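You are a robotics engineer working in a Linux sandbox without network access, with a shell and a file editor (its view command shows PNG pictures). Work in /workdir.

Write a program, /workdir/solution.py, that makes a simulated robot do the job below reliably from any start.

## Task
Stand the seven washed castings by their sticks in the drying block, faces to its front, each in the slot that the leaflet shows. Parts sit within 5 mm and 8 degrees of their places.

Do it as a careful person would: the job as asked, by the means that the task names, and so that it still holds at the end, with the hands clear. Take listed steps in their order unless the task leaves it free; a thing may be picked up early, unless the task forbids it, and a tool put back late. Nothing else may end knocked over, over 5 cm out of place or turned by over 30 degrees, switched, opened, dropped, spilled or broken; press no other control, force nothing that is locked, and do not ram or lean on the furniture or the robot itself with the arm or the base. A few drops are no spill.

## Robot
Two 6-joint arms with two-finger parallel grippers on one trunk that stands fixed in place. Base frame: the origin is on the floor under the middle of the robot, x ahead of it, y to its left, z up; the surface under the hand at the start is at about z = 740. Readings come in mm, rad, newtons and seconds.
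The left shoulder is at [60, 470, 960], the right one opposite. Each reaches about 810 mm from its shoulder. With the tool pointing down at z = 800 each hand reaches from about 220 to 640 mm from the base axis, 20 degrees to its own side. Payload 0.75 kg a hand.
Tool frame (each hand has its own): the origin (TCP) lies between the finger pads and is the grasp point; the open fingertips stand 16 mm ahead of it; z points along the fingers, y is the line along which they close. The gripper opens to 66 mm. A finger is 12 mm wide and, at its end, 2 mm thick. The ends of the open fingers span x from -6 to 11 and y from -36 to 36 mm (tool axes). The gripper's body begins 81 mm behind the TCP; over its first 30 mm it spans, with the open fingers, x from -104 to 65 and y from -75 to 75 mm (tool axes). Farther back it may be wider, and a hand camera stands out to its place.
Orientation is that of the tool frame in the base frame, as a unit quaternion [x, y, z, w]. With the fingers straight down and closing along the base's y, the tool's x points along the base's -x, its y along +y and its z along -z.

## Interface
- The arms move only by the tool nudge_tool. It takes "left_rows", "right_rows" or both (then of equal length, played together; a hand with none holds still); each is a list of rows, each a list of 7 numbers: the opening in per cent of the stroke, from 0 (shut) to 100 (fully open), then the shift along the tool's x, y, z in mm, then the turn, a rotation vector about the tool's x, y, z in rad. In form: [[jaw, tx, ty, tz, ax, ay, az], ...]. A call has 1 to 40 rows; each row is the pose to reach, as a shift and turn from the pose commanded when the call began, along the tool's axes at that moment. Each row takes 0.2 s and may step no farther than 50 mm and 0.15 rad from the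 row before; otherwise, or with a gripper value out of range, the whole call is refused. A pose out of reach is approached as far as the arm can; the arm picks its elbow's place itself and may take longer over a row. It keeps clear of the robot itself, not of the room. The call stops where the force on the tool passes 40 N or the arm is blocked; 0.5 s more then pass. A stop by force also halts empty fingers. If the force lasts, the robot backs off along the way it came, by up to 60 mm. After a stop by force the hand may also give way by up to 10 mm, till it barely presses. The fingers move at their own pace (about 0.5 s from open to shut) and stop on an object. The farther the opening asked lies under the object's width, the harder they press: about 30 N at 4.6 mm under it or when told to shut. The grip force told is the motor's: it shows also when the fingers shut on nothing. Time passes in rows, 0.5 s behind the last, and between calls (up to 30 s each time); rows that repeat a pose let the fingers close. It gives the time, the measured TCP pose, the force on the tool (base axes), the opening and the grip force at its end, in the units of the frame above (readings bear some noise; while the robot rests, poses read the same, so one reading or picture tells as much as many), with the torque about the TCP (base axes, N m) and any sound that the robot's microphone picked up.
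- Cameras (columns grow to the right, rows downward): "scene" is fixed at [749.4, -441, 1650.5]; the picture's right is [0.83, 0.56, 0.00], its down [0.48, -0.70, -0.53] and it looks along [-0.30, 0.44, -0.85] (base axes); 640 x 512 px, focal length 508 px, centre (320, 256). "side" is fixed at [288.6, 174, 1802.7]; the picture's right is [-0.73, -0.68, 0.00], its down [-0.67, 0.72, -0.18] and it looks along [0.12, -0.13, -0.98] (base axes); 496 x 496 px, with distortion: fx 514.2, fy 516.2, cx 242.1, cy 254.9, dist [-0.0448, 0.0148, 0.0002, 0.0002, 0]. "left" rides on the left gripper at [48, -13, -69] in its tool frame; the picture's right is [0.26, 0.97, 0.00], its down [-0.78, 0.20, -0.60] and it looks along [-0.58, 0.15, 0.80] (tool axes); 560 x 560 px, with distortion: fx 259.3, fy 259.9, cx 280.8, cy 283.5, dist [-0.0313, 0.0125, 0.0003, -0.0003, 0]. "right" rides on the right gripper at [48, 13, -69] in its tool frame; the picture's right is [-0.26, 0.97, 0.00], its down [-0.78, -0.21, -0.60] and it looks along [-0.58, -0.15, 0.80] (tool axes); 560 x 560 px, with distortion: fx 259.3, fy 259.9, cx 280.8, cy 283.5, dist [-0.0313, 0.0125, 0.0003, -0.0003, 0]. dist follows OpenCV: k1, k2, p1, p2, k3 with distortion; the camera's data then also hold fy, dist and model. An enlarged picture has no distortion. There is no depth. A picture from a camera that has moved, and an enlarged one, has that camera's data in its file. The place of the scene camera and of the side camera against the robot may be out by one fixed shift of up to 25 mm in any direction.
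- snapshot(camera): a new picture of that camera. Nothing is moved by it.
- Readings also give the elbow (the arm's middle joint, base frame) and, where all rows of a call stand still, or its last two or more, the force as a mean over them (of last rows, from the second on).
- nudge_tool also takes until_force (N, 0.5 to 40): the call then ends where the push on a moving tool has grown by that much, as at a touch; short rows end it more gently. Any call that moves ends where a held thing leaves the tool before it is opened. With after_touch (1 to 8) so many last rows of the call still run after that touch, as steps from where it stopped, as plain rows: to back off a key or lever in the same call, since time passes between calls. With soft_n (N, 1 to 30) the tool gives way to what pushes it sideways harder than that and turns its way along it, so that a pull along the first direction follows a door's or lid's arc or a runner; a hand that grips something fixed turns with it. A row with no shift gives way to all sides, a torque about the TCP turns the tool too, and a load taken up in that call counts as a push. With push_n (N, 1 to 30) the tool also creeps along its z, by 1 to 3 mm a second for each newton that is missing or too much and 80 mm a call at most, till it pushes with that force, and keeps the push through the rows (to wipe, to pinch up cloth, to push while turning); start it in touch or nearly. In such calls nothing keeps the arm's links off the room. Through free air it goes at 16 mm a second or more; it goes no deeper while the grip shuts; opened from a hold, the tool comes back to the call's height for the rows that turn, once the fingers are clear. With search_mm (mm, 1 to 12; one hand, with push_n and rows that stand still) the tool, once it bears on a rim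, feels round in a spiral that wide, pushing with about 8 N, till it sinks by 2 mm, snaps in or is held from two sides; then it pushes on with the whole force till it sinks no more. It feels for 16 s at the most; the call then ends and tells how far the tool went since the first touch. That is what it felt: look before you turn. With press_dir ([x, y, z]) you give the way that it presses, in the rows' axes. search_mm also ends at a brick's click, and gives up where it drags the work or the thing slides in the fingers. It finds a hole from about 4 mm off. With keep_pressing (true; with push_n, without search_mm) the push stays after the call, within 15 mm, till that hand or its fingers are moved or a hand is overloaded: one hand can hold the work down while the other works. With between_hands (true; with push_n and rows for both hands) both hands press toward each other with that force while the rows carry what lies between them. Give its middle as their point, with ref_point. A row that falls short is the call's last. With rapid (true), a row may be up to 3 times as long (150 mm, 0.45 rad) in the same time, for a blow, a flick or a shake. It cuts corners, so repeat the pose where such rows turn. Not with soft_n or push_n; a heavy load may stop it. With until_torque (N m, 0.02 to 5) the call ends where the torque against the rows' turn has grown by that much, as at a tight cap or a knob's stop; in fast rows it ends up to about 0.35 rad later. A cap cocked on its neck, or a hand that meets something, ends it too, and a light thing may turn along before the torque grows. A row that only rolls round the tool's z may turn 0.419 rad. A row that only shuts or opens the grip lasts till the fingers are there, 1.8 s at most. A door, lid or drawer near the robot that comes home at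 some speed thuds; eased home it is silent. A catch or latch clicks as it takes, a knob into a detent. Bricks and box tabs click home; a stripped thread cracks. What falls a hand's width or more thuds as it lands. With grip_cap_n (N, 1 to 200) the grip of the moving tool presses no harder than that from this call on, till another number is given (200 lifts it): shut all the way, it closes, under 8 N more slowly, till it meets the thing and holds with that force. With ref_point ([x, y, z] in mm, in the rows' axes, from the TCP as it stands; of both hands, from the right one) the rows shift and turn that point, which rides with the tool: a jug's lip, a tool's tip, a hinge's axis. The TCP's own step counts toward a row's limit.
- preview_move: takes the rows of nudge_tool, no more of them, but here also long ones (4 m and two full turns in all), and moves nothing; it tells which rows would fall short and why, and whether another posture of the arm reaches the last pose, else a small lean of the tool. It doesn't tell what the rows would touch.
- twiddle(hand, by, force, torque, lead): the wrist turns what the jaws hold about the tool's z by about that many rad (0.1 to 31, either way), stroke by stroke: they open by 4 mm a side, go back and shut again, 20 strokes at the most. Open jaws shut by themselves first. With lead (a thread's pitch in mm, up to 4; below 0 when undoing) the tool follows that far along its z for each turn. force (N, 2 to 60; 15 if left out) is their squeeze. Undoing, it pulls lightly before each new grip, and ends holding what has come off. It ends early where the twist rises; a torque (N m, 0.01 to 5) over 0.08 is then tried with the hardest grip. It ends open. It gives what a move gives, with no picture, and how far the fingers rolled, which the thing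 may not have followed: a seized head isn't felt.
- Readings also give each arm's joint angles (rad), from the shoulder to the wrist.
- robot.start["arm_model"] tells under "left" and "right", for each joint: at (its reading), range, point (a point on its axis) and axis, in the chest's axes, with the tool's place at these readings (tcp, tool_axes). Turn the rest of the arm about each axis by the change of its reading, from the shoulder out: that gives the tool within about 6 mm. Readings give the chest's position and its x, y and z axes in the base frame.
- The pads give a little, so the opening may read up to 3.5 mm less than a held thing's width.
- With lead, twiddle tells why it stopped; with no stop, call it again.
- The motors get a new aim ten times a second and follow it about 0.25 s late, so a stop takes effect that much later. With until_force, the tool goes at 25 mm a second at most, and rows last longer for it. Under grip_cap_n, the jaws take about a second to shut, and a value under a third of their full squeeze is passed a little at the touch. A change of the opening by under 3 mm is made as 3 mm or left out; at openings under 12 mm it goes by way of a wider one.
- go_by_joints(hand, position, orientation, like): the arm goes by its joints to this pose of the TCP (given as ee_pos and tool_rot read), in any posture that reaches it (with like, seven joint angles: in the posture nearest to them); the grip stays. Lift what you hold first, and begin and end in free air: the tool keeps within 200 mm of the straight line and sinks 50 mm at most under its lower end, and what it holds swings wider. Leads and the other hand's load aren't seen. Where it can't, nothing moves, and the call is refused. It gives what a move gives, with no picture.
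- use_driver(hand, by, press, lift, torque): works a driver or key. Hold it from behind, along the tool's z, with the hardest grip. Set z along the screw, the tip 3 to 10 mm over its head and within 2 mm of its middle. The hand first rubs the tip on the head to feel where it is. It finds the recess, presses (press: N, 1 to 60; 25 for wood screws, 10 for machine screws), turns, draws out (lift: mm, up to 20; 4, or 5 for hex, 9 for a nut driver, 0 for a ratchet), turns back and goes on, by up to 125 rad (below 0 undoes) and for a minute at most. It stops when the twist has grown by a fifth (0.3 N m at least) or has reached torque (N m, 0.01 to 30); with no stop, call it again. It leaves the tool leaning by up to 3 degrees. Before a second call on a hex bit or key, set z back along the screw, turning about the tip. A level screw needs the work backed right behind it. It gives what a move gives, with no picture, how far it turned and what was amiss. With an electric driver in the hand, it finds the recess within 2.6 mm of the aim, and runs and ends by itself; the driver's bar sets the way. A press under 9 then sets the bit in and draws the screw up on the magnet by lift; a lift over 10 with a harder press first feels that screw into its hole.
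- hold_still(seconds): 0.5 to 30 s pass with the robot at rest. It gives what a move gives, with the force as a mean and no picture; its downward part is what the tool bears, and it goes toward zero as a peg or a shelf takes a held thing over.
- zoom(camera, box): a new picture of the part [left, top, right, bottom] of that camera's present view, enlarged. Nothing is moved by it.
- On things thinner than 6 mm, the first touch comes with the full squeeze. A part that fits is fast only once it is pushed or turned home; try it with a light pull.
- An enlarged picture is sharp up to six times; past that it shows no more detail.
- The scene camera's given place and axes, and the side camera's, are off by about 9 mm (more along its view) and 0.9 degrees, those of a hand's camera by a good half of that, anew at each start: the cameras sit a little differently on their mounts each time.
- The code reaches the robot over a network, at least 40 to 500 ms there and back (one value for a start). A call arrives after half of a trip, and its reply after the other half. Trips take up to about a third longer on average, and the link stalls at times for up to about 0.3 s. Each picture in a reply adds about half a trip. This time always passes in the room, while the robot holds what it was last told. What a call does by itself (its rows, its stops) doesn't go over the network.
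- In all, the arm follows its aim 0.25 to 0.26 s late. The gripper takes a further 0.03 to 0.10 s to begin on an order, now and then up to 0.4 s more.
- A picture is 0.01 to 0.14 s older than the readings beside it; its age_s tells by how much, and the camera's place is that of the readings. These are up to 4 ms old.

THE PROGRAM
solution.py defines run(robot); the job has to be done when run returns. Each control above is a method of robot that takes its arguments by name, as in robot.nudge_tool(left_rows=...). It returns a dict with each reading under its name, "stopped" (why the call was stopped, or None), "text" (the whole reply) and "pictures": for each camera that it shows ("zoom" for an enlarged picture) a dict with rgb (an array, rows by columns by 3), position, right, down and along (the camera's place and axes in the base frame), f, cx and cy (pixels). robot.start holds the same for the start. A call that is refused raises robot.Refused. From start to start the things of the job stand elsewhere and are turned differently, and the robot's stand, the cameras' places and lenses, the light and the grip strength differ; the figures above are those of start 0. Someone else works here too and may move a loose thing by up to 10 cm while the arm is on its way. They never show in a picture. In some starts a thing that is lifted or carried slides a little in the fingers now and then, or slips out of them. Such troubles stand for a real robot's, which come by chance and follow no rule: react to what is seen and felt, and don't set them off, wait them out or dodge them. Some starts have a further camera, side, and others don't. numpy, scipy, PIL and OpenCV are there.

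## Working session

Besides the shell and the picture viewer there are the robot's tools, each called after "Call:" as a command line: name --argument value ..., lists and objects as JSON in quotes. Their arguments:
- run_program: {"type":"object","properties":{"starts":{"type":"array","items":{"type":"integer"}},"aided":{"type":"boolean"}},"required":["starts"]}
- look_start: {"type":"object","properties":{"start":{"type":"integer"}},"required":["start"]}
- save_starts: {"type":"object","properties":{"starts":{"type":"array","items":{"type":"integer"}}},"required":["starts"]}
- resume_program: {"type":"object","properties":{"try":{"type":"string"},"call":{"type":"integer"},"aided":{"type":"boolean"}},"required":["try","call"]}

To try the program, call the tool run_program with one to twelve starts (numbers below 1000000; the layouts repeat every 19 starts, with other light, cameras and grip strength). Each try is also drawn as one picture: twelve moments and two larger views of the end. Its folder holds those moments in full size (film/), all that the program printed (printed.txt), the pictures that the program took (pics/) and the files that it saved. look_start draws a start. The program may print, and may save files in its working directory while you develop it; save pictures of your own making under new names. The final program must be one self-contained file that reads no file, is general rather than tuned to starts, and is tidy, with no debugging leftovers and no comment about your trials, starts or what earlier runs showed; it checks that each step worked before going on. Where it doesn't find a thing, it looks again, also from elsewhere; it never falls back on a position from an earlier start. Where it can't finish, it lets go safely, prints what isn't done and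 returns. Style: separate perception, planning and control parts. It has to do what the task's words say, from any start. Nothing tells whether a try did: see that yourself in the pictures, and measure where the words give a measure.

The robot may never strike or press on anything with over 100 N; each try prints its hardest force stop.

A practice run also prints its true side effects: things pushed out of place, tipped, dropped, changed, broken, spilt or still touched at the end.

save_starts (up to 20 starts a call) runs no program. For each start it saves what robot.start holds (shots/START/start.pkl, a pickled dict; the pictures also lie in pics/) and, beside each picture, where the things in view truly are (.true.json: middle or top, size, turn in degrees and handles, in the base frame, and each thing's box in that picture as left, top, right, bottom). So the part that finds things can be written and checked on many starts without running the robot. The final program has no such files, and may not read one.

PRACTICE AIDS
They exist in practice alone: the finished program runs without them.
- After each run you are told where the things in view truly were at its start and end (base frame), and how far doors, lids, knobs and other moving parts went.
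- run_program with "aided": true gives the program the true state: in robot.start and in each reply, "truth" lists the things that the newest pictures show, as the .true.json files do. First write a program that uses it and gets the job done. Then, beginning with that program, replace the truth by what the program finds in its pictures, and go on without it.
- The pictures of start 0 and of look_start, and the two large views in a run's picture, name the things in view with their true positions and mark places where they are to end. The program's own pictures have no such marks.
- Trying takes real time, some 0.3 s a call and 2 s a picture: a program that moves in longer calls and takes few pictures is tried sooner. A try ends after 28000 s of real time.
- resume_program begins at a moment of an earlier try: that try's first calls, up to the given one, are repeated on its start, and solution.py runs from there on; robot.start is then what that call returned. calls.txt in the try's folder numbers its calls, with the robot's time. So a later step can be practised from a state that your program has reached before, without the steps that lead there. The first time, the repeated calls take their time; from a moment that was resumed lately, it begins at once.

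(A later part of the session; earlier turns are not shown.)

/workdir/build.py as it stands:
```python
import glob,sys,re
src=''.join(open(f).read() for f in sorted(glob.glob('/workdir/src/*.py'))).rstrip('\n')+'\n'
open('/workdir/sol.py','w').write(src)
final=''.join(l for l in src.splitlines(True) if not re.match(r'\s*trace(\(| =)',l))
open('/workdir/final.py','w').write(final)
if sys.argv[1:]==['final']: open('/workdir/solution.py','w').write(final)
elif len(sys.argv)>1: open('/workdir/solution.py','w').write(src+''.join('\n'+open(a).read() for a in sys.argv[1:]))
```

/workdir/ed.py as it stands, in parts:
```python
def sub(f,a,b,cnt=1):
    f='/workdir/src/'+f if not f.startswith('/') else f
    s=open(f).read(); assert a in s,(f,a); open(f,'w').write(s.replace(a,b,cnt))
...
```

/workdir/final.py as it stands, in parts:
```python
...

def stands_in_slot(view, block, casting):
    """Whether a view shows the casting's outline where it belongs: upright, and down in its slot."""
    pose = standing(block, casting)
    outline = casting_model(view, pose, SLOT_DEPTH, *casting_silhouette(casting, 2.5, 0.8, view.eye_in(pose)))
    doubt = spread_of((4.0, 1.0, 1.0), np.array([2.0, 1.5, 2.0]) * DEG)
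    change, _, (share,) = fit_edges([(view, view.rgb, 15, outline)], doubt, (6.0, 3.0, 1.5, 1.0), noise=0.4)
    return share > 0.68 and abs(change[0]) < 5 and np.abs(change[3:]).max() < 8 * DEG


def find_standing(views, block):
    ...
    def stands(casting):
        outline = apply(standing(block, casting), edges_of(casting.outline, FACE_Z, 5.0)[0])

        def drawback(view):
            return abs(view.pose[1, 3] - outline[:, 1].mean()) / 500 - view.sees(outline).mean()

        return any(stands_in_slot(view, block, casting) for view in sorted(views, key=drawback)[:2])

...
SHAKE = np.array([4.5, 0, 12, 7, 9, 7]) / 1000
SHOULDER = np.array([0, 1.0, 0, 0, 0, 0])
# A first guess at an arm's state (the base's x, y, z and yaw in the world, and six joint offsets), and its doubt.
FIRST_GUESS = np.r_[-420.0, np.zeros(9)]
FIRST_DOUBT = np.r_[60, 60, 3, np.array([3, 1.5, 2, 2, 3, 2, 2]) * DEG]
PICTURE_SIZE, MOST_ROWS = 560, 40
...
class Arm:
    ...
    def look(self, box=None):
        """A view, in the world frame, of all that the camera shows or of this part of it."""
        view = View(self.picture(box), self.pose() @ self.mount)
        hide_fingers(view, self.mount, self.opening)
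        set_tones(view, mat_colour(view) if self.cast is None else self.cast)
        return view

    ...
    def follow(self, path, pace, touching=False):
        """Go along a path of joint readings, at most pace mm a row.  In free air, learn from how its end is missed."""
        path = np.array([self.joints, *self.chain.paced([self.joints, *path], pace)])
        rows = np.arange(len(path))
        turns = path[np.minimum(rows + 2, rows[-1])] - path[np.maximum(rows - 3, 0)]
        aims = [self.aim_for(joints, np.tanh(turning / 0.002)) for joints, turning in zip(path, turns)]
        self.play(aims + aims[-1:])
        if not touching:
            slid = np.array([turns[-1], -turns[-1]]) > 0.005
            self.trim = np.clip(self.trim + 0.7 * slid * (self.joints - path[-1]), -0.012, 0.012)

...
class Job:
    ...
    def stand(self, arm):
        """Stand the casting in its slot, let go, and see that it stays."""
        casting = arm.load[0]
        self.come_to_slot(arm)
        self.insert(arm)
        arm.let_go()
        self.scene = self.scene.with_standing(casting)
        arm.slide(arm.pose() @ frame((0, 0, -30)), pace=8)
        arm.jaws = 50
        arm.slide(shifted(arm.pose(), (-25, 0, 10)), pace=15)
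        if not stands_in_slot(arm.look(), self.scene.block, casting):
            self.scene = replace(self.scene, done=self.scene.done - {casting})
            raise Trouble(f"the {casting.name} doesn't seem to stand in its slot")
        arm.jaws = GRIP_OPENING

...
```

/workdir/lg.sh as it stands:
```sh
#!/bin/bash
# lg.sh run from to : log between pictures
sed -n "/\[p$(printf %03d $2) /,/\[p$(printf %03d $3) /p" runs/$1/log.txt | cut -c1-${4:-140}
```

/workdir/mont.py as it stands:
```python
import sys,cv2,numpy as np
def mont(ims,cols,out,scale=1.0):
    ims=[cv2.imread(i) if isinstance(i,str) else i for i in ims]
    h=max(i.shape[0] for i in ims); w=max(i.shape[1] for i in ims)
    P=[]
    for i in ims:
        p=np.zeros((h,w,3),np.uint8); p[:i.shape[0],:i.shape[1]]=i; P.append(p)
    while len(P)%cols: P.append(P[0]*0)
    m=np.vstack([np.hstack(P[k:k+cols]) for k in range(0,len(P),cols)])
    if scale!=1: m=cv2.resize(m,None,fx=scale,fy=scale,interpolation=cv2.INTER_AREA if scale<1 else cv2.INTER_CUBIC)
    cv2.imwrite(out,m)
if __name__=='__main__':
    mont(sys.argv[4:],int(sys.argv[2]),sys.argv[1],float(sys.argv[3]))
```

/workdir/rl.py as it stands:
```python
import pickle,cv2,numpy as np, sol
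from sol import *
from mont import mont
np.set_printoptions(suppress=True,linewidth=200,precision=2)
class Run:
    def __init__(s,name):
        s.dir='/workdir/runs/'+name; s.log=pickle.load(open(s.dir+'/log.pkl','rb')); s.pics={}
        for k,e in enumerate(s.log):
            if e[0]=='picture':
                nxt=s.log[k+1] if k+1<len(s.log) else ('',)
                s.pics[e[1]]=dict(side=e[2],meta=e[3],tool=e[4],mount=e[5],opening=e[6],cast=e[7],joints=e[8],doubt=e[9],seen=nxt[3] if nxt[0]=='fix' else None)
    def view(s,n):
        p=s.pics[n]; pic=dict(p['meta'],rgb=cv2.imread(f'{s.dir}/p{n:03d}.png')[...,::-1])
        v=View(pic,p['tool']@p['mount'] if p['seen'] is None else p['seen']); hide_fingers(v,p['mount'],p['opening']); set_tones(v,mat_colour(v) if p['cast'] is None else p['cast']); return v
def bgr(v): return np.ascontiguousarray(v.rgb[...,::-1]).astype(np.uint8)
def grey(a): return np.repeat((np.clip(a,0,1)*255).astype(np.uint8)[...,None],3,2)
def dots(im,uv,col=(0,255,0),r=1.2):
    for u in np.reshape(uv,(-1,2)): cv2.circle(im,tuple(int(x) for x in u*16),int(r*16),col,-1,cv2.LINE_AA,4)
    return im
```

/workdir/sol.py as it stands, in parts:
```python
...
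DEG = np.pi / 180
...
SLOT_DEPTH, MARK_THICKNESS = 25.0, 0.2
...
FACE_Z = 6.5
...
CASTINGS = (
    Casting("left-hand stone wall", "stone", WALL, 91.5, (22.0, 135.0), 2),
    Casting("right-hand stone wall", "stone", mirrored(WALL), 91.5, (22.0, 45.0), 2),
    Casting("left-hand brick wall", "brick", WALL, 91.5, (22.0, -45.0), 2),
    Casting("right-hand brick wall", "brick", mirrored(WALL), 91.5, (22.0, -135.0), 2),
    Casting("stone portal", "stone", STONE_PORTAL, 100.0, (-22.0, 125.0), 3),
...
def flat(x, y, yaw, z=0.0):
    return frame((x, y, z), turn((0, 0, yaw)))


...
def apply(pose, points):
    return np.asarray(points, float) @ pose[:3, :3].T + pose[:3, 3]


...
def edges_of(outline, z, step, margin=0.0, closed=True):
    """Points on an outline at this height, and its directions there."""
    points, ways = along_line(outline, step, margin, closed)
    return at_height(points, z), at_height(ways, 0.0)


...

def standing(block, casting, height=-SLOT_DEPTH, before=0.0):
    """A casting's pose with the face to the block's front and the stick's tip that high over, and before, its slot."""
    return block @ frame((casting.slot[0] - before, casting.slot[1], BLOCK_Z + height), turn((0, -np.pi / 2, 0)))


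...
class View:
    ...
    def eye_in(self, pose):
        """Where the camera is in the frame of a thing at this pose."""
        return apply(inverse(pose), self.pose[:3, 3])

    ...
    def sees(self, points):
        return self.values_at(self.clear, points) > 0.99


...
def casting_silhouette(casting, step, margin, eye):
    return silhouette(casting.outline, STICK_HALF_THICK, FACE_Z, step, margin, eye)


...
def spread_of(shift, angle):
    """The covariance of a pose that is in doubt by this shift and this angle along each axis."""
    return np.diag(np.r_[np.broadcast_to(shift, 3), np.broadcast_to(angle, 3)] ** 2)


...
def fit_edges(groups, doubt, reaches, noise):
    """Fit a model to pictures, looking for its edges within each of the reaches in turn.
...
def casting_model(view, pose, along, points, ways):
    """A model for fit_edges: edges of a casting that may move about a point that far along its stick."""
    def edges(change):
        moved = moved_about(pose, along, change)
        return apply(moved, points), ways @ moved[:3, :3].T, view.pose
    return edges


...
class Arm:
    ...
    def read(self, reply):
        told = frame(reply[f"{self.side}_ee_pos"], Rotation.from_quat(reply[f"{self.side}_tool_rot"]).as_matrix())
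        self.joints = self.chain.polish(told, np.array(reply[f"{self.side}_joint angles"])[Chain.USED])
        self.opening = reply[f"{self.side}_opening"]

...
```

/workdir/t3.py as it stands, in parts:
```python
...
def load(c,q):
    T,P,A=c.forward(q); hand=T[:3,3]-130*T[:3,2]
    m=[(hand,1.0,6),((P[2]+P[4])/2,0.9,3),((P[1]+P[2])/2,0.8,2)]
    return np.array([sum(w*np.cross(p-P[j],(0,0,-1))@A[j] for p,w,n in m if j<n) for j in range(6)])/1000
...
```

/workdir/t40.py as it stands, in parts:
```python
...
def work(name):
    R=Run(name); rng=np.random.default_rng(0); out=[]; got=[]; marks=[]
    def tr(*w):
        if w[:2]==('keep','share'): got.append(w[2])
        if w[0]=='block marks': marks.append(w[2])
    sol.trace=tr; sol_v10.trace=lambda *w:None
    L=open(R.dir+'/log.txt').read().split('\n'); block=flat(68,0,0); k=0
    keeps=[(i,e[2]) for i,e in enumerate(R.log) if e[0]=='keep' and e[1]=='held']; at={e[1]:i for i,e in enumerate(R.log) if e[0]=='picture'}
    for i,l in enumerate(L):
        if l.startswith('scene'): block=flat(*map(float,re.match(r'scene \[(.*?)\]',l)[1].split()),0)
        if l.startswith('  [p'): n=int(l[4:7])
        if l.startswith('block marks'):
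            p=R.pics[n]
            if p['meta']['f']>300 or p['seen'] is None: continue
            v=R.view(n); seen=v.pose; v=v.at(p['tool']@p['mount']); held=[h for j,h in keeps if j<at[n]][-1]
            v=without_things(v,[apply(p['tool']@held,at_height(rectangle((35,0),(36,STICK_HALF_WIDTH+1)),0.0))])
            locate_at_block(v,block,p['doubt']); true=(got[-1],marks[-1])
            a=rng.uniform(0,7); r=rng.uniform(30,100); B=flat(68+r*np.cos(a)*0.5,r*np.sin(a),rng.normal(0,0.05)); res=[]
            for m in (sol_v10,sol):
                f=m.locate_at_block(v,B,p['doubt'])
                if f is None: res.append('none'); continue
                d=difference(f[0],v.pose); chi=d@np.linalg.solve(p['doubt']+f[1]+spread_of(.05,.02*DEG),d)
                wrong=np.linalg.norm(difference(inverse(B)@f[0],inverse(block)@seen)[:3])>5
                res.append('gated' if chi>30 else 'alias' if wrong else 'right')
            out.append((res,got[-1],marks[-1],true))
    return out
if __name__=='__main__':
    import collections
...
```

```bash
cd /workdir; cat > t41.py <<'E'
# standing check: shares for standing and absent castings
from rl import *
import sys,glob,re
from multiprocessing import Pool
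def measure(view,block,casting,image,least):
    pose=standing(block,casting)
    outline=casting_model(view,pose,SLOT_DEPTH,*casting_silhouette(casting,2.5,0.8,view.eye_in(pose)))
    doubt=spread_of((4.0,1.0,1.0),np.array([2.0,1.5,2.0])*DEG)
    change,_,(share,)=fit_edges([(view,image,least,outline)],doubt,(6.0,3.0,1.5,1.0),noise=0.4)
    return share*(abs(change[0])<5 and np.abs(change[3:]).max()<8*DEG)
def variants(v,block,c):
    lg=np.log(v.rgb+8); g=np.percentile(v.rgb,90)
    return [measure(v,block,c,v.rgb,15),measure(v,block,c,v.rgb,0.085*g),measure(v,block,c,lg,0.12),measure(v,block,c,lg,0.2),g]
def work(name):
    R=Run(name); out=[]
    L=open(R.dir+'/log.txt').read().split('\n'); block=flat(68,0,0); up=set(); views=[]; shaft=False; ns=0
    for i,l in enumerate(L):
        if l.startswith('MOVE'): c=int(l.split()[1]); views=[]
        if l.startswith('  [p'):
            n=int(l[4:7])
            if R.pics[n]['meta']['f']<300 and R.pics[n]['tool'][2,3]>930: views.append(n)
        if l.startswith('shaft'): shaft=True
        if l.startswith('standing') and shaft:
            shaft=False; up.add(c); v=R.view(n)
            out.append((name,n,'release',c,True,variants(v,block,CASTINGS[c])))
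            for o in range(7):
                if o not in up and abs(CASTINGS[o].slot[1]-CASTINGS[c].slot[1])<100: out.append((name,n,'release',o,False,variants(v,block,CASTINGS[o])))
        if l.startswith('scene'):
            block=flat(*map(float,re.match(r'scene \[(.*?)\]',l)[1].split()),0); ns+=1
            if ns<=4 or len(up)==7 and ns<7:
                V=[R.view(n) for n in views[-6:]]
                for o,casting in enumerate(CASTINGS):
                    outline=apply(standing(block,casting),edges_of(casting.outline,FACE_Z,5.0)[0])
                    vs=sorted(V,key=lambda view:abs(view.pose[1,3]-outline[:,1].mean())/500-view.sees(outline).mean())[:2]
                    if vs: out.append((name,n,'survey',o,o in up,np.max([variants(v,block,casting) for v in vs],axis=0)))
    return out
if __name__=='__main__':
    with Pool() as p: O=sum(p.map(work,[d[5:] for d in sorted(glob.glob('runs/02[9]_*')+glob.glob('runs/030_*'))],1),[])
    pickle.dump(O,open('/tmp/st.pkl','wb'))
    for kind in('release','survey'):
        P=np.array([o[5] for o in O if o[2]==kind and o[4]]); N=np.array([o[5] for o in O if o[2]==kind and not o[4]])
        print(kind,len(P),len(N))
        for k in range(5): print(k,np.percentile(P[:,k],(0,1,2,5,25,50)),np.percentile(N[:,k],(50,90,95,99,100)))
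E
time timeout 570 python t41.py
```

```text
release 167 216
0 [0.56 0.67 0.7  0.73 0.84 0.95] [0.3  0.52 0.61 0.71 0.85]
1 [0.65 0.68 0.7  0.73 0.84 0.95] [0.31 0.52 0.6  0.71 0.85]
2 [0.64 0.66 0.67 0.69 0.86 0.98] [0.33 0.53 0.61 0.77 0.85]
3 [0.63 0.64 0.66 0.68 0.84 0.98] [0.27 0.5  0.57 0.73 0.85]
4 [ 75.    84.98  87.28 133.6  161.   173.  ] [178. 211. 220. 252. 253.]
survey 216 274
0 [0.   0.   0.   0.   0.   0.88] [0.2  0.37 0.46 0.52 0.57]
1 [0.   0.   0.   0.   0.   0.88] [0.18 0.35 0.44 0.52 0.57]
2 [0.   0.   0.   0.   0.   0.83] [0.17 0.37 0.44 0.53 0.58]
3 [0.   0.   0.   0.   0.   0.81] [0.11 0.31 0.41 0.51 0.58]
4 [ 88.   88.3  94.  153.5 177.  190. ] [191. 229. 234. 255. 255.]
real	1m12.564s
user	2m15.301s
sys	0m1.136s
```

```bash
cd /workdir; ./lg.sh 030_start163 76 80 170| grep -v "miss \[" | head -30; ./lg.sh 030_start155 133 137 170| grep -v "  miss \[" | head -70
```

```text
  [p076 right f=648 tcp [ -56.6 -119.   888.8]]
held [ 0.   -0.23 -0.   -0.06 -0.17 -0.2   0.01] [1.   0.78] True
  [p077 right f=259 tcp [ -56.7 -119.1  888.9]]
block marks [0.8  2.8  7.58] 2.2877526
block shares [0.6  0.75 0.74]
block shares [0.08 0.09 0.22]
learn right [ 3.11  2.36  4.03  0.43 -0.49  0.2 ] 2 [0.14 0.25 0.17 0.03 0.05 0.06]
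  t=495.6 right tcp [  38.7 -119.   856.5] o 9.0 F [-1.3, -3.0, 2.1] e [ 2  2 12 10 -1 -6]  
  [p078 right f=542 tcp [  39.  -118.9  855.7]]
held [ 0.   -0.32  0.    0.03 -0.1  -0.27  0.03] [0.91 1.  ] True
block marks [ 0.41 -0.3  -0.83] 1.0595312
block shares [0.93 1.   0.9 ]
block shares [0.93 1.   0.9 ]
learn right [-0.3   0.47 -0.27  0.08  0.11 -0.05] 0 [0.23 0.28 0.31 0.09 0.1  0.15]
  t=498.0 right tcp [  34.3 -115.   854.7] o 9.0 F [1.5, 4.2, -3.8] e [-3 38  0  3 -4  2]  
  t=499.9 right tcp [  39.7 -116.4  852.7] o 9.0 F [-3.0, -4.5, 1.5] e [ 4  4 10  7 -5 -5]  
  t=501.0 right tcp [  38.8 -118.1  842.9] o 9.0 F [-2.8, -2.7, 2.3] e [ 4  6 10  2 -4  1]  
bow 0.5 [-0.35 -0.83 -5.5 ]
  t=503.9 right tcp [  39.2 -118.3  837.7] o 9.0 F [-0.3, 1.6, -0.8] e [-1  5  3 -1 -9 -4]  
sink 5.0 [-0.67 -1.34] [  0.11  -0.17 -10.68] [ 0.17  0.02 -0.38]
  t=506.8 right tcp [  39.2 -118.1  832.1] o 9.0 F [-1.3, -0.8, 2.0] e [ 1  4  7 -4 -2  2]  
sink 6.0 [ 0.03 -0.05] [  0.4    0.04 -16.27] [ 0.15  0.31 -0.24]
  t=509.7 right tcp [  38.9 -117.9  826.7] o 9.0 F [0.6, 2.0, 0.7] e [ 2  4  3 10 -2 -8]  
sink 6.0 [0.12 0.01] [ -0.1    0.11 -21.68] [0.23 0.07 0.09]
  t=512.6 right tcp [  39.3 -117.6  824.6] o 9.0 F [-4.2, -2.9, 7.8] e [ 2 -3  6  1  1 -7]  
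sink 6.0 [-0.03  0.03] [  0.73   0.5  -23.74] [ 0.2   0.52 -0.19]
  t=513.7 right tcp [  39.2 -117.6  824.5] o 9.0 F [-0.9, 0.2, 0.0] e [ 1 21  5  6 -4 -3]  
  [p079 right f=785 tcp [  39.2 -117.7  823.8]]
shaft 1.0 0.94
  t=515.3 right tcp [  39.1 -117.7  824.6] o 24.0 F [1.2, 0.7, -0.8] e [ 1 21  6  5 -5 -3]  
  [p133 right f=259 tcp [-50.2 -79.  939.4]]
  t=795.8 right tcp [ -32.2 -400.8  966.6] o 66.0 F [4.1, 0.9, 0.1] e [  4  48   4   3 -10  10]  
block shares [0.93 1.   1.   0.91 0.9  0.98 0.92 0.98 0.96 1.   0.95 0.97]
standing [-0.43  0.05  0.39  0.97 -1.54 -2.82] 0.95
standing [-0.11  0.16  0.66 -0.93 -1.63  2.25] 0.92
standing [ 0.54 -0.11  0.72  0.71 -2.09 -0.95] 0.98
standing [ 0.4   0.15  0.35 -0.78 -2.23  2.76] 0.95
standing [-0.27 -0.93  1.84  6.2   3.55 -5.34] 0.14
standing [-0.51  0.69 -0.16 -0.56  0.33  2.54] 0.11
standing [ 2.53 -1.47  0.54  8.13  3.66 -1.08] 0.14
standing [-2.63 -0.38  0.2   0.69 -0.13 -2.22] 0.13
standing [ 3.78  1.32 -1.68 -2.48  1.46 -0.21] 0.27
standing [ 2.65  1.12  0.01 -0.13  0.04 -8.32] 0.37
match brick portal 0.64 [-95.09 249.91] 8
match bridge face 0.78 [ -56.22 -277.22] 0
match stone portal 0.64 [-56.32 394.68] 0
scene [68.    0.05] [0, 1, 2, 3] {6: array([ -56., -277.,  761.]), 5: array([-95., 250., 777.]), 4: array([-56., 395., 761.])}
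MOVE 5 left 50 25 None
  t=801.2 left tcp [-89.3 251.1 883.2] o 24.1 F [-4.4, 2.5, 0.7] e [-5  1 12 -5 -5 -3]  
  t=803.6 left tcp [-53.  256.2 818. ] o 24.1 F [-4.4, 2.6, 1.2] e [ 1  5  6 -1  5  6]  
  [p134 left f=259 tcp [-53.1 256.2 817.7]]
learn left [-0.56 -0.5  -0.   -0.09  0.04 -0.09] 0 [1.89 0.51 0.36 0.13 0.66 0.06]
fit casting [-91.2 252.3 772.4] [0.8 8.5 6.7] [array([0.37, 1.  ]), array([0.37, 1.  ])]
EVENT replan
  t=806.4 left tcp [-89.5 250.4 882.8] o 24.1 F [5.0, -1.5, -1.9] e [-3 43 -6 -6 -3 -4]  
MOVE 6 right 50 25 None
  t=809.5 left tcp [-41.9 401.8 967.8] o 24.1 F [5.5, -2.1, 0.9] e [ 4 31 -3  3  5  6]  
  t=812.2 right tcp [ -52.4 -278.   876.6] o 24.5 F [-4.5, -3.2, -0.2] e [ -6  20  13  -1 -10 -11]  
  t=814.6 right tcp [ -16.4 -277.9  811.4] o 24.5 F [-3.6, -2.5, 1.1] e [ 2 26 10  5  0 -1]  
  [p135 right f=259 tcp [ -16.  -277.9  811. ]]
learn right [ 0.41 -0.13 -0.72 -0.05  0.24  0.1 ] 0 [1.08 0.52 0.41 0.15 0.43 0.08]
fit casting [ -56.7 -277.   761. ] [-0.  -0.  -0.2] [array([0.82, 0.86])]
  t=817.2 right tcp [  -1.5 -277.2  780. ] o 24.5 F [-1.8, -1.1, 0.9] e [ 3 23 11  5 -7  1]  
  [p136 right f=259 tcp [  -1.  -277.3  779.9]]
learn right [ 0.35  0.48 -0.09 -0.06  0.11  0.01] 1 [0.65 0.48 0.33 0.16 0.31 0.1 ]
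fit casting [ -56.7 -277.   761. ] [ 0.   0.  -0.2] [array([0.56, 0.97])]
  t=819.7 right tcp [  -2.3 -277.4  769.4] o 24.5 F [-1.3, -0.5, 2.4] e [-1 25  2  2 -1  1]  
  t=821.5 right tcp [  -2.4 -283.4  773.5] o 24.5 F [4.6, 2.6, -3.7] e [  0  64  -3   8 -11  -6]  
  t=823.3 right tcp [  -1.8 -276.1  766.4] o 24.5 F [-2.1, -2.3, 1.8] e [-3 26  8  1 -6  5]  
pick miss [-1.19  1.01 -2.92]
  t=825.2 right tcp [  -4.3 -283.7  772.9] o 24.5 F [4.3, 1.9, -1.8] e [ 1 65 -3  9 -9 -5]  
  t=827.1 right tcp [  -3.5 -277.   766.8] o 24.5 F [-3.7, -2.7, 2.1] e [ 0 28  5 -1  3  9]  
pick miss [-2.97  0.06 -2.46]
  t=828.9 right tcp [  -4.5 -284.1  772.3] o 24.5 F [3.8, 2.8, -3.1] e [ 4 67 -6  4 -6 -1]  
  t=830.7 right tcp [  -2.2 -278.1  765.8] o 24.5 F [-4.9, -1.3, 2.5] e [-3 28  7  3 -2  5]  
pick miss [-1.71 -0.93 -3.47]
  t=832.6 right tcp [  -4.4 -285.1  772.4] o 24.5 F [5.3, 1.3, -3.9] e [ 1 64 -3  7 -8 -3]  
  t=834.4 right tcp [  -3.9 -278.6  765.3] o 24.5 F [-4.0, -2.7, 2.1] e [ 0 29  8  0  0  5]  
pick miss [-3.36 -1.53 -3.95]
  t=836.2 right tcp [  -4.  -284.4  773.1] o 24.5 F [4.5, 2.9, -2.8] e [ 2 66 -7  8 -3 -6]  
  t=838.0 right tcp [  -2.5 -278.   765.8] o 24.5 F [-4.1, -1.8, 1.4] e [-1 25 11  4 -6  4]  
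pick miss [-1.99 -0.84 -3.48]
  t=840.1 right tcp [  -3.6 -284.7  771.7] o 24.5 F [4.5, 2.6, -3.5] e [  2  65  -4   5 -11  -5]  
  t=841.9 right tcp [  -2.6 -278.2  766.8] o 24.5 F [-3.5, -1.7, 2.4] e [-2 26 10  6 -2  2]  
pick miss [-2.12 -1.05 -2.47]
  t=843.7 right tcp [  -5.  -284.6  771.9] o 24.5 F [3.6, 1.2, -3.2] e [ 0 67 -4 11 -9 -9]  
  t=845.6 right tcp [  -1.4 -277.8  765.8] o 24.5 F [-2.7, -1.6, 1.8] e [-2 29  6  4 -3  1]  
pick miss [-0.8  -0.67 -3.5 ]
  t=847.4 right tcp [  -4.6 -285.8  772.2] o 24.5 F [4.4, 2.0, -3.8] e [  1  62   2   7 -15  -8]  
  t=849.2 right tcp [  -2.2 -278.9  765.7] o 24.5 F [-3.9, -1.9, 1.1] e [-4 29  5  3 -1  1]  
pick miss [-1.73 -1.78 -3.57]
EVENT the fingers don't get down to the bridge face's stick
  t=850.2 right tcp [  -1.9 -278.7  765.7] o 24.5 F [-3.6, -2.4, 1.3] e [-3 30  3  3  0  2]  
  t=852.7 right tcp [  -4.2 -279.7  794.8] o 24.5 F [2.7, 2.7, -2.7] e [-1 63  5  8 -9 -6]  
  t=854.7 right tcp [ -33.8 -279.7  816.5] o 24.5 F [4.7, 2.9, -2.9] e [ -4  61  -2   3 -10  -4]  
  t=858.6 right tcp [ -33.9 -401.7  975. ] o 24.5 F [5.2, 1.3, 0.6] e [ 4 22  3 -1 -1 10]  
  t=860.9 left tcp [-90.6 379.8 949.7] o 66.0 F [-3.8, 0.9, -1.0] e [-2 -2 11 -4 -5 -4]  
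  [p137 left f=475 tcp [-90.6 379.8 949.6]]
```

```bash
cd /workdir; grep "^MOVE\|^EVENT\|^lay down" runs/030_start166/log.txt | cut -c1-120
```

```text
MOVE 2 left 50 25 None
EVENT moved in hand -7 39 2
lay down [-117.  120.  761.] -13.333333333333332 [0. 0. 0.] [-72.13 120.46 774.21]
MOVE 2 left 50 25 None
MOVE 0 left 50 0 [-117.  120.]
lay down [-117.  120.  761.] 0.21561910843844742 [0. 0. 0.] [-66.07 119.95 768.12]
EVENT moved in hand 0 5 0
MOVE 0 left 50 25 None
MOVE 3 left 50 0 [-117. -110.]
EVENT moved in hand 0 2 0
lay down [-117. -110.  761.] -1.9421739456173261 [0. 0. 0.] [ -66.59 -109.74  768.49]
MOVE 3 right 50 25 None
EVENT moved in hand 0 2 0
EVENT the right-hand brick wall has moved in the fingers
EVENT moved in hand 0 5 0
lay down [-117. -110.  761.] 17.961755019232672 [0. 0. 0.] [ -61.13 -110.23  768.61]
MOVE 3 right 50 25 None
EVENT moved in hand -6 40 0
lay down [-117. -110.  761.] -14.999999999999998 [0. 0. 0.] [ -71.4  -110.    773.71]
MOVE 3 right 50 25 None
EVENT moved in hand 0 3 0
EVENT the right-hand brick wall has moved in the fingers
lay down [-117. -110.  761.] 22.038953510602912 [0. 0. 0.] [ -59.01 -110.24  767.91]
EVENT moved in hand 0 3 0
MOVE 3 right 50 25 None
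EVENT moved in hand 0 4 0
EVENT the right-hand brick wall has moved in the fingers
lay down [-117. -110.  761.] 21.474065788930258 [0. 0. 0.] [ -61.43 -110.25  769.32]
MOVE 3 right 50 25 None
MOVE 1 right 50 0 [-117.   20.]
lay down [-117.   20.  761.] 0.1970413913342995 [0. 0. 0.] [-65.82  19.33 768.52]
EVENT moved in hand 0 4 0
MOVE 1 left 50 25 None
EVENT the right-hand stone wall has moved in the fingers
EVENT moved in hand 0 8 0
lay down [-117.   50.  761.] 16.82253869207367 [0. 0. 0.] [-61.16  50.08 770.43]
MOVE 1 left 50 25 None
EVENT moved in hand 0 3 0
EVENT the right-hand stone wall has moved in the fingers
lay down [-117.   50.  761.] 22.33017141817432 [0. 0. 0.] [-62.39  50.36 769.14]
MOVE 1 left 50 25 None
MOVE 5 left 50 25 None
MOVE 6 right 50 25 None
EVENT the right arm was stopped: stopped in row 6 (right hand): the held thing left the tool; the commanded pose is now 
MOVE 4 left 50 25 None
EVENT the stone portal doesn't seem to stand in its slot
MOVE 6 right 50 25 None
```

```bash
cd /workdir; ./lg.sh 030_start155 136 136 170| grep "miss" | head -24; python - <<'E'
import pickle,numpy as np,glob
np.set_printoptions(suppress=True,precision=1,linewidth=200)
for f in sorted(glob.glob('runs/030_*')):
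    L=pickle.load(open(f+'/log.pkl','rb'))
    T=np.array([e[6] for e in L if e[0]=='follow'])*1e3
    print(f[5:],len(T),(np.abs(T)>11.9).mean(axis=0).ravel().round(2)*100)
E
```

```text
      miss [ 1 10 -2  0  4  0] turn [  0  13   1   0 -16  -4]
      miss [-2 10 -5  5  0  5] turn [ -7 -20  12 -12   8  11]
      miss [ 5 11 -3 -1 -3  3] turn [  8   7  -6   8 -14 -16]
pick miss [-1.19  1.01 -2.92]
      miss [ 0 11 -1  3  1  2] turn [-10 -25  12 -11  17   9]
      miss [ 5 13 -4 -3  8  5] turn [  6   6  -9   9 -16 -13]
pick miss [-2.97  0.06 -2.46]
      miss [ 3 13 -3 -5  4  5] turn [-10 -26  13 -10   8   7]
      miss [-2 12  0  4 -2 -2] turn [  3   4  -7  15 -18 -16]
pick miss [-1.71 -0.93 -3.47]
      miss [-2 10  2  2 -1  0] turn [ -4 -25  10 -15  17  14]
      miss [ 1 13  2 -2  1  0] turn [  8   7 -12  10 -14 -11]
pick miss [-3.36 -1.53 -3.95]
      miss [-1 11 -3  2  5 -3] turn [ -7 -27   9 -10  14  12]
      miss [-1 10  3  3 -6 -2] turn [  7   6  -7  10 -18  -9]
pick miss [-1.99 -0.84 -3.48]
      miss [ 0 11  1 -3 -6  0] turn [ -5 -24   7 -15  20  13]
      miss [-1 10  0  2  2 -2] turn [  6   6 -11  14  -9 -11]
pick miss [-2.12 -1.05 -2.47]
      miss [-2 13  1  5  0 -4] turn [ -5 -24  10 -14  13  14]
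      miss [ 0 14 -4 -1  0 -1] turn [  8   5 -11   8 -15  -8]
pick miss [-0.8  -0.67 -3.5 ]
      miss [-2  8  7 -2 -6  0] turn [ -6 -27  14 -11  15  13]
      miss [-2 14 -2 -2  2 -1] turn [  7   9 -15  13  -9 -11]
030_start146 292 [0. 0. 0. 0. 0. 0. 0. 0. 2. 0. 1. 0.]
030_start154 159 [0. 0. 0. 0. 3. 0. 0. 0. 1. 0. 0. 0.]
030_start155 351 [ 0. 13.  1.  0.  0.  0.  0. 13.  6.  0.  0.  0.]
030_start156 164 [0. 0. 0. 0. 0. 0. 0. 0. 3. 0. 0. 0.]
030_start158 199 [0. 0. 5. 0. 0. 6. 0. 0. 7. 2. 0. 0.]
030_start159 235 [ 0.  1.  0.  0.  1.  0.  0.  0. 11.  0.  0.  0.]
030_start160 233 [0. 0. 0. 0. 0. 0. 0. 0. 4. 0. 0. 0.]
030_start161 152 [0. 0. 0. 0. 0. 0. 0. 0. 1. 0. 0. 0.]
030_start162 192 [0. 0. 0. 0. 0. 0. 0. 0. 3. 0. 0. 0.]
030_start163 157 [0. 0. 2. 0. 0. 0. 0. 0. 4. 0. 0. 0.]
030_start165 169 [0. 0. 0. 0. 3. 0. 0. 1. 5. 0. 0. 0.]
030_start166 382 [0. 0. 0. 0. 0. 0. 0. 0. 2. 0. 0. 0.]
```

```bash
cd /workdir; cat > /tmp/e.py <<'E'
from ed import *
sub('60_arm.py','''-0.012, 0.012)''','''*TRIM_LIMITS)''')
sub('60_arm.py','''SHOULDER = np.array([0, 1.0, 0, 0, 0, 0])
''','''SHOULDER = np.array([0, 1.0, 0, 0, 0, 0])
# How far the slack may be corrected by what the moves show: most where that lifts a shoulder that sags.
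TRIM_LIMITS = (-0.012, 0.012 + 0.018 * SHOULDER)
''')
sub('38_held.py','''def stands_in_slot(view, block, casting):
    """Whether a view shows the casting's outline where it belongs: upright, and down in its slot."""
''','''def stands_in_slot(view, block, casting, least_share):
    """Whether a view shows that much of the casting's outline where it belongs: upright, and down in its slot."""
''')
sub('38_held.py','''    change, _, (share,) = fit_edges([(view, view.rgb, 15, outline)], doubt, (6.0, 3.0, 1.5, 1.0), noise=0.4)
''','''    step = 0.085 * np.percentile(view.rgb, 90)
    change, _, (share,) = fit_edges([(view, view.rgb, step, outline)], doubt, (6.0, 3.0, 1.5, 1.0), noise=0.4)
''')
sub('38_held.py','return share > 0.68 and abs(change[0])','return share > least_share and abs(change[0])')
sub('38_held.py','any(stands_in_slot(view, block, casting) for','any(stands_in_slot(view, block, casting, 0.68) for')
sub('70_job.py','stands_in_slot(arm.look(), self.scene.block, casting)','stands_in_slot(arm.look(), self.scene.block, casting, 0.58)')
E
PYTHONPATH=.:$PYTHONPATH python /tmp/e.py; python build.py dev.py; python lint.py final.py; awk 'length>120' final.py; cat src/50_plan.py
```

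```text
unused: []
# ---- gripping a stick ----

def grip_pose(pose, along, lean, roll=0.0):
    """The tool's pose that pinches a lying stick's edges that far from its tip, leaning along it and rolled about it.

    The fingertips stay off the board, unless the stick lies too low for that.
    """
    tool = pose @ frame(rotation=turn((roll, 0, 0))) @ pointing((along, 0, 0), lean) @ frame(-PAD)
    tips = apply(tool, np.vstack([on_finger(FINGER_OUTLINE, GRIP_OPENING, side) for side in (1, -1)]))
    floor = floor_height(tips).max()
    lowest = np.clip(apply(pose, (along, 0, 0))[2] - 3.5, floor, floor + TIP_CLEARANCE)
    return tool @ frame((0, 0, max(0.0, lowest - tips[:, 2].min()) / tool[2, 2]))


def backed(tool, height, slope=0.55):
    """The tool's pose on its way up from a stick: it draws back towards the stick's tip as it rises."""
    back = unit(np.cross((0, 0, 1), tool[:3, 1]))
    return shifted(tool, slope * max(0.0, height - 18) * back + (0, 0, height))


@dataclass
class Move:
    """An arm takes a casting by its stick and puts it in its slot or, given a rest, down on the rails."""
    arm: "Arm"
    casting: Casting
    along: float
    lean: float
    roll: float
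    cost: float
    rest: np.ndarray = None

    def tool(self, pose):
        return grip_pose(pose, self.along, self.lean, self.roll)

    def held(self, pose):
        return inverse(self.tool(pose)) @ pose


def grips(arms, casting, pose, alongs, leans, rolls=(0,)):
    """The grips within reach, the best first: near the first along and lean, deep in the pads, not at full stretch."""
    def strays(value, values):
        return ((value - values[0]) / (values[1] - values[0])) ** 2

    moves = []
    for along, lean, roll in itertools.product(alongs, leans, rolls):
        tool = grip_pose(pose, along, lean * DEG, roll * DEG)
        depth = grip_depth(inverse(tool) @ pose)
        cost = strays(along, alongs) + strays(lean, leans) / 2 + abs(roll) / 2 + (depth - PAD[2]) / 2
        cost += (depth > FIRM_GRIP) * (4 + abs(lean) / 3)
        for arm in arms:
            spare = arm.spare_reach(tool)
            if spare > SPARE_REACH and depth < SHALLOWEST_GRIP:
                moves.append(Move(arm, casting, along, lean * DEG, roll * DEG, cost + max(0.0, 25 - spare) / 15))
    return sorted(moves, key=lambda move: move.cost)


def can_come_down(scene, arm, casting, tool, pose):
    """Whether the hand can come down to this pose, at the stick of a casting that lies at pose, and go up again."""
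    obstacles = np.vstack([scene.obstacles, apply(pose, casting_points(casting)[0])])
    return passable(arm, [backed(tool, height) for height in (0, 18, 45, 75, HOVER)], obstacles)


def can_reach(scene, move, pose):
    """Whether the hand can come down for a move's grip if the casting lies at this pose."""
    return can_come_down(scene, move.arm, move.casting, move.tool(pose), pose)


def way_up(scene, arm, tool):
    """Where a lift from this pose ends: as straight above it as there is room for, to keep the load over the rails."""
    for slope in (0.0, 0.15, 0.3):
        if passable(arm, [backed(tool, height, slope) for height in (45, 75, HOVER)], scene.obstacles):
            return backed(tool, HOVER, slope)
    return backed(tool, HOVER)


def can_stand(scene, arm, casting, held):
    """Whether the arm can stand a casting that it holds like this in its slot."""
    stages = ((-SLOT_DEPTH, 0), (10, 0), SLOT_LOOKS[0])
    tools = [standing(scene.block, casting, *stage) @ inverse(held) for stage in stages]
    return (STANDING_GRIP[0] < gripped_at(held) < STANDING_GRIP[1] and 0 < lean_of(held) < 38 * DEG
            and grip_depth(held) < FIRM_GRIP and passable(arm, tools, scene.obstacles))


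def will_stand(scene, arm, casting, held):
    """Whether the arm can stand a casting even if the slot is a little farther, or the hold swung, than planned."""
    farther = shifted(standing(scene.block, casting) @ inverse(held), (12, 0, -6))
    return (all(can_stand(scene, arm, casting, swung(held, angle)) for angle in (SLIGHT_SWING, -SLIGHT_SWING))
            and arm.solve(farther) is not None)


def still_fits(scene, move, planned):
    """Whether a move that was planned for a casting at one pose can be made where the casting lies now."""
    pose, others = scene.poses[move.casting], scene.without(move.casting)
    change = difference(pose, planned)
    if np.linalg.norm(change[:3]) < 4 and np.linalg.norm(change[3:]) < 3 * DEG:
        return True
    return grip_depth(move.held(pose)) < SHALLOWEST_GRIP and can_reach(others, move, pose)


# ---- laying a casting down on the rails, for the other hand or for a better grip ----

def free_rests(scene, casting, near_y, yaws=(0, 12, -12, 22, -22)):
    """The poses at which a casting can lie on the rails, each with a cost: small if straight and clear of things."""
    others = at_height(scene.obstacles[len(fixed_points()[0]):, :2], RAIL_Z + FACE_Z / 2)
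    body, rests = load_piece(casting, np.eye(4)), []
    for (_, far, right, left), yaw in itertools.product(RAILS, np.array(yaws) * DEG):
        for y in np.arange(right + 10, left - 9, 10.0):
            pose = flat(far, y, yaw, RAIL_Z + STICK_HALF_THICK) @ frame((-REST_REACH, 0, 0))
            inside = min(y - right, left - y, pose[1, 3] - right, left - pose[1, 3], 25.0)
            if inside <= 8:
                continue
            gap = min(25.0, body.gap(apply(inverse(pose), others[np.abs(others[:, 1] - y) < 110]) * (1, 1, 0)))
            if gap > 7:
                cost = abs(yaw) / (15 * DEG) + (25 - gap) / 10 + (25 - inside) / 20 + abs(y - near_y) / 800
                rests.append((cost, pose))
    return rests


def useful_rests(scene, arms, casting, rests):
    """Those rests from which a casting can go straight to its slot, the best first, with that move's cost added."""
    level = flat(0, 0, 0, RAIL_Z + STICK_HALF_THICK)
    options = []
    for arm, (along, lean) in itertools.product(arms, ((50, 25), (50, 21), (50, 17), (45, 17), (45, 13))):
        tool = inverse(level) @ grip_pose(level, along, lean * DEG)
        if will_stand(scene, arm, casting, inverse(tool)):
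            spares = [arm.spare_reach(pose @ tool) for _, pose in rests]
            options += [(cost + (25 - lean) ** 2 / 32 + max(0.0, 30 - spare) / 15, arm, pose, pose @ tool)
                        for (cost, pose), spare in zip(rests, spares) if spare > SPARE_REACH + 5]
    for cost, arm, pose, tool in sorted(options, key=lambda option: option[0]):
        if can_come_down(scene, arm, casting, tool, pose):
            yield cost, pose


def tipped(casting, rest, pitch, roll):
    """The pose of a casting that is tilted so and touches the ground; let go, it would sink back on to this rest."""
    points = np.vstack(casting_points(casting))
    pose = rest @ frame(rotation=turn((0, pitch, 0)) @ turn((roll, 0, 0)))
    heights = apply(pose, points)[:, 2]
    foot = points[heights < heights.min() + 2].mean(axis=0)
    pose = shifted(pose, apply(rest, foot) - apply(pose, foot))
    placed = apply(pose, points)
    return raised(pose, (ground_height(placed, ()) - placed[:, 2]).max() + STICK_HALF_THICK)


def way_down(scene, arms, arm, casting, held, rest=None):
    """Where an arm can lay down a casting that it holds like this, and the tool's pose for letting go; or None.

    The casting is laid as level as the hand can bring it.  One that hangs down is left with its far end on the mat.
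    """
    rests = sorted(free_rests(scene, casting, arm.pose()[1, 3], yaws=(0,)), key=lambda rated: rated[0])
    choices = [] if rest is None else [rest]
    choices += [pose for _, pose in [*itertools.islice(useful_rests(scene, arms, casting, rests), 12), *rests]]
    tilts = sorted(itertools.product(range(-20, 71, 10), range(-60, 61, 15)),
                   key=lambda tilt: np.hypot(tilt[0] - 1, 1.3 * tilt[1]))
    for least, most in ((0, 12), (12, 35), (35, 55), (55, 76)):
        for pose, tilt in itertools.product(choices, (tilt for tilt in tilts if least <= np.hypot(*tilt) < most)):
            touching = tipped(casting, pose, *np.array(tilt) * DEG) @ inverse(held)
            for tool in (raised(touching, short) for short in (0, 3, 7)):
                if (passable(arm, [tool, raised(tool, 30), backed(tool, HOVER, 0.3)], scene.obstacles)
                        and can_come_down(scene, arm, casting, tool, pose)):
                    return pose, tool
    return None


# ---- choosing the next move ----

def direct_move(scene, arms, casting, pose):
    """The best move that takes a casting from this pose straight to its slot, or None."""
    return next((move for move in grips(arms, casting, pose, (50, 45, 55, 60), (25, 21, 17, 13, 29))
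                 if will_stand(scene, move.arm, casting, move.held(pose)) and can_reach(scene, move, pose)), None)


def carrying_move(scene, arms, casting, pose, rests):
    """The move that takes a casting from this pose to the first of these (cost, rest) that it can reach, or None."""
    moves = grips(arms, casting, pose, (50, 34, 58, 42, 26), (10, 25, 0, -10, -20, -30))
    can_take = functools.lru_cache(None)(lambda k: can_reach(scene, moves[k], pose))
    for cost, rest in itertools.islice(rests, 40):
        for k, move in enumerate(moves):
            if can_take(k) and can_reach(scene, move, rest):
                return replace(move, cost=RELAY_COST + move.cost / 2 + cost, rest=rest)
    return None


def best_move(scene, arms, casting):
    """The move that brings a casting to its slot, or that leaves it ready for that; None if there is none."""
    pose, others = scene.poses[casting], scene.without(casting)
    moves = [direct_move(others, arms, casting, pose)]
    if moves[0] is None or moves[0].cost > RELAY_COST + 1:
        rests = useful_rests(others, arms, casting, free_rests(others, casting, pose[1, 3]))
        moves.append(carrying_move(others, arms, casting, pose, rests))
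    return min(filter(None, moves), key=lambda move: move.cost, default=None)


def room_making_move(scene, arms, due):
    """A move along the rails after which some casting can be brought to its slot, or None."""
    for casting in due:
        others = scene.without(casting)
        for rest in free_rests(others, casting, 0.0, yaws=(0,))[::2]:
            move = carrying_move(others, arms, casting, scene.poses[casting], [rest])
            if move and any(best_move(scene.with_pose(casting, move.rest), arms, other) for other in due):
                return move
    return None


def rescuing_move(scene, arms, due):
    """A move, by any grip at all, that gets a casting that has fallen askew back on to the rails; or None."""
    for casting in due:
        pose, others = scene.poses[casting], scene.without(casting)
        if tilt_of(pose) < 2 * DEG and abs(yaw_of(pose)) < 5 * DEG:
            continue
        moves = grips(arms, casting, pose, (34, 26, 42, 50, 58, 20), (10, 25, 0, -10, -20, -30), (0, 8, -8))
        for move in itertools.islice((move for move in moves if can_reach(others, move, pose)), 6):
            found = way_down(others, arms, move.arm, casting, move.held(pose))
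            if found is not None:
                return replace(move, rest=found[0])
    return None


def next_move(scene, arms, due):
    """The first move of the cheapest order in which these castings can be stood up; None if there is none."""
    due = [casting for casting in due if casting in scene.poses]

    @functools.lru_cache(None)
    def cheapest(left):
        after = functools.reduce(Scene.with_standing, set(due) - left, scene)
        best = (100.0 * len(left), None)
        for move in sorted(filter(None, (best_move(after, arms, casting) for casting in due if casting in left)),
                           key=lambda move: move.cost):
            if move.cost < best[0] - 1 and move.cost + cheapest(left - {move.casting})[0] < best[0] - 1:
                best = (move.cost + cheapest(left - {move.casting})[0], move)
        return best

    return cheapest(frozenset(due))[1] or room_making_move(scene, arms, due) or rescuing_move(scene, arms, due)
```

```bash
cd /workdir; python build.py final; cmp final.py solution.py; python lint.py solution.py; grep -n "trace\|EVENT\|pickle\|open(" solution.py; wc -l solution.py; sed -n 1,45p solution.py; python -m pyflakes solution.py 2>&1 | head; rm -rf src_v12; cp -r src src_v12
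```

```text
unused: []
2220 solution.py
"""Stand seven washed castings, by their sticks, in the drying block.

The file's parts: what the things look like, geometry, perception, planning, control, and last the job itself.
Lengths are in mm and angles in rad.  Poses are 4x4 matrices.  The world frame is the work board's, which each arm
finds with its own camera: the origin lies on the floor under the board's middle, x points away from the robot,
y to the left and z up.
"""
import copy
import functools
import itertools
from dataclasses import dataclass, replace

import cv2
import numpy as np
from scipy import ndimage
from scipy.linalg import block_diag
from scipy.optimize import least_squares, linprog, minimize
from scipy.spatial import ConvexHull
from scipy.spatial.transform import Rotation

DEG = np.pi / 180


# ======================================================================================================
# The things
# ======================================================================================================

# The board, with its ruled mat and its rails.
TABLE_Z, BOARD_Z, RAIL_Z = 740.0, 751.0, 760.0
BOARD_HALF = np.array([115.0, 450.0])
GRID_ORIGIN, GRID_PITCH, BOLD_EVERY = np.array([15.0, 0.0]), 10.0, 5
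RAIL_WIDTH = 8.0
# Each pair of rails: x of the near and of the far one, y of their right and left ends.
RAILS = ((-30.0, 52.0, 240.0, 420.0), (-100.0, -13.0, -120.0, 160.0), (-30.0, 52.0, -430.0, -250.0))

# The block.  Each slot has a dark frame around it, and a dot in its casting's colour to its left.
BLOCK_Z = 791.0
BLOCK_HALF = np.array([40.0, 180.0])
SLOT_FRAME_HALF = np.array([5.6, 9.5])
DOT_OFFSET, DOT_RADIUS = 20.0, 6.93
SLOT_DEPTH, MARK_THICKNESS = 25.0, 0.2

# A stick is bare up to STICK_CLEAN from its tip, and stained by the wash beyond.  FACE_Z is its casting's face.
STICK_HALF_WIDTH, STICK_HALF_THICK = 4.95, 1.0
STICK_CLEAN, STICK_LENGTH = 64.0, 112.0
python3.13: No module named pyflakes
```

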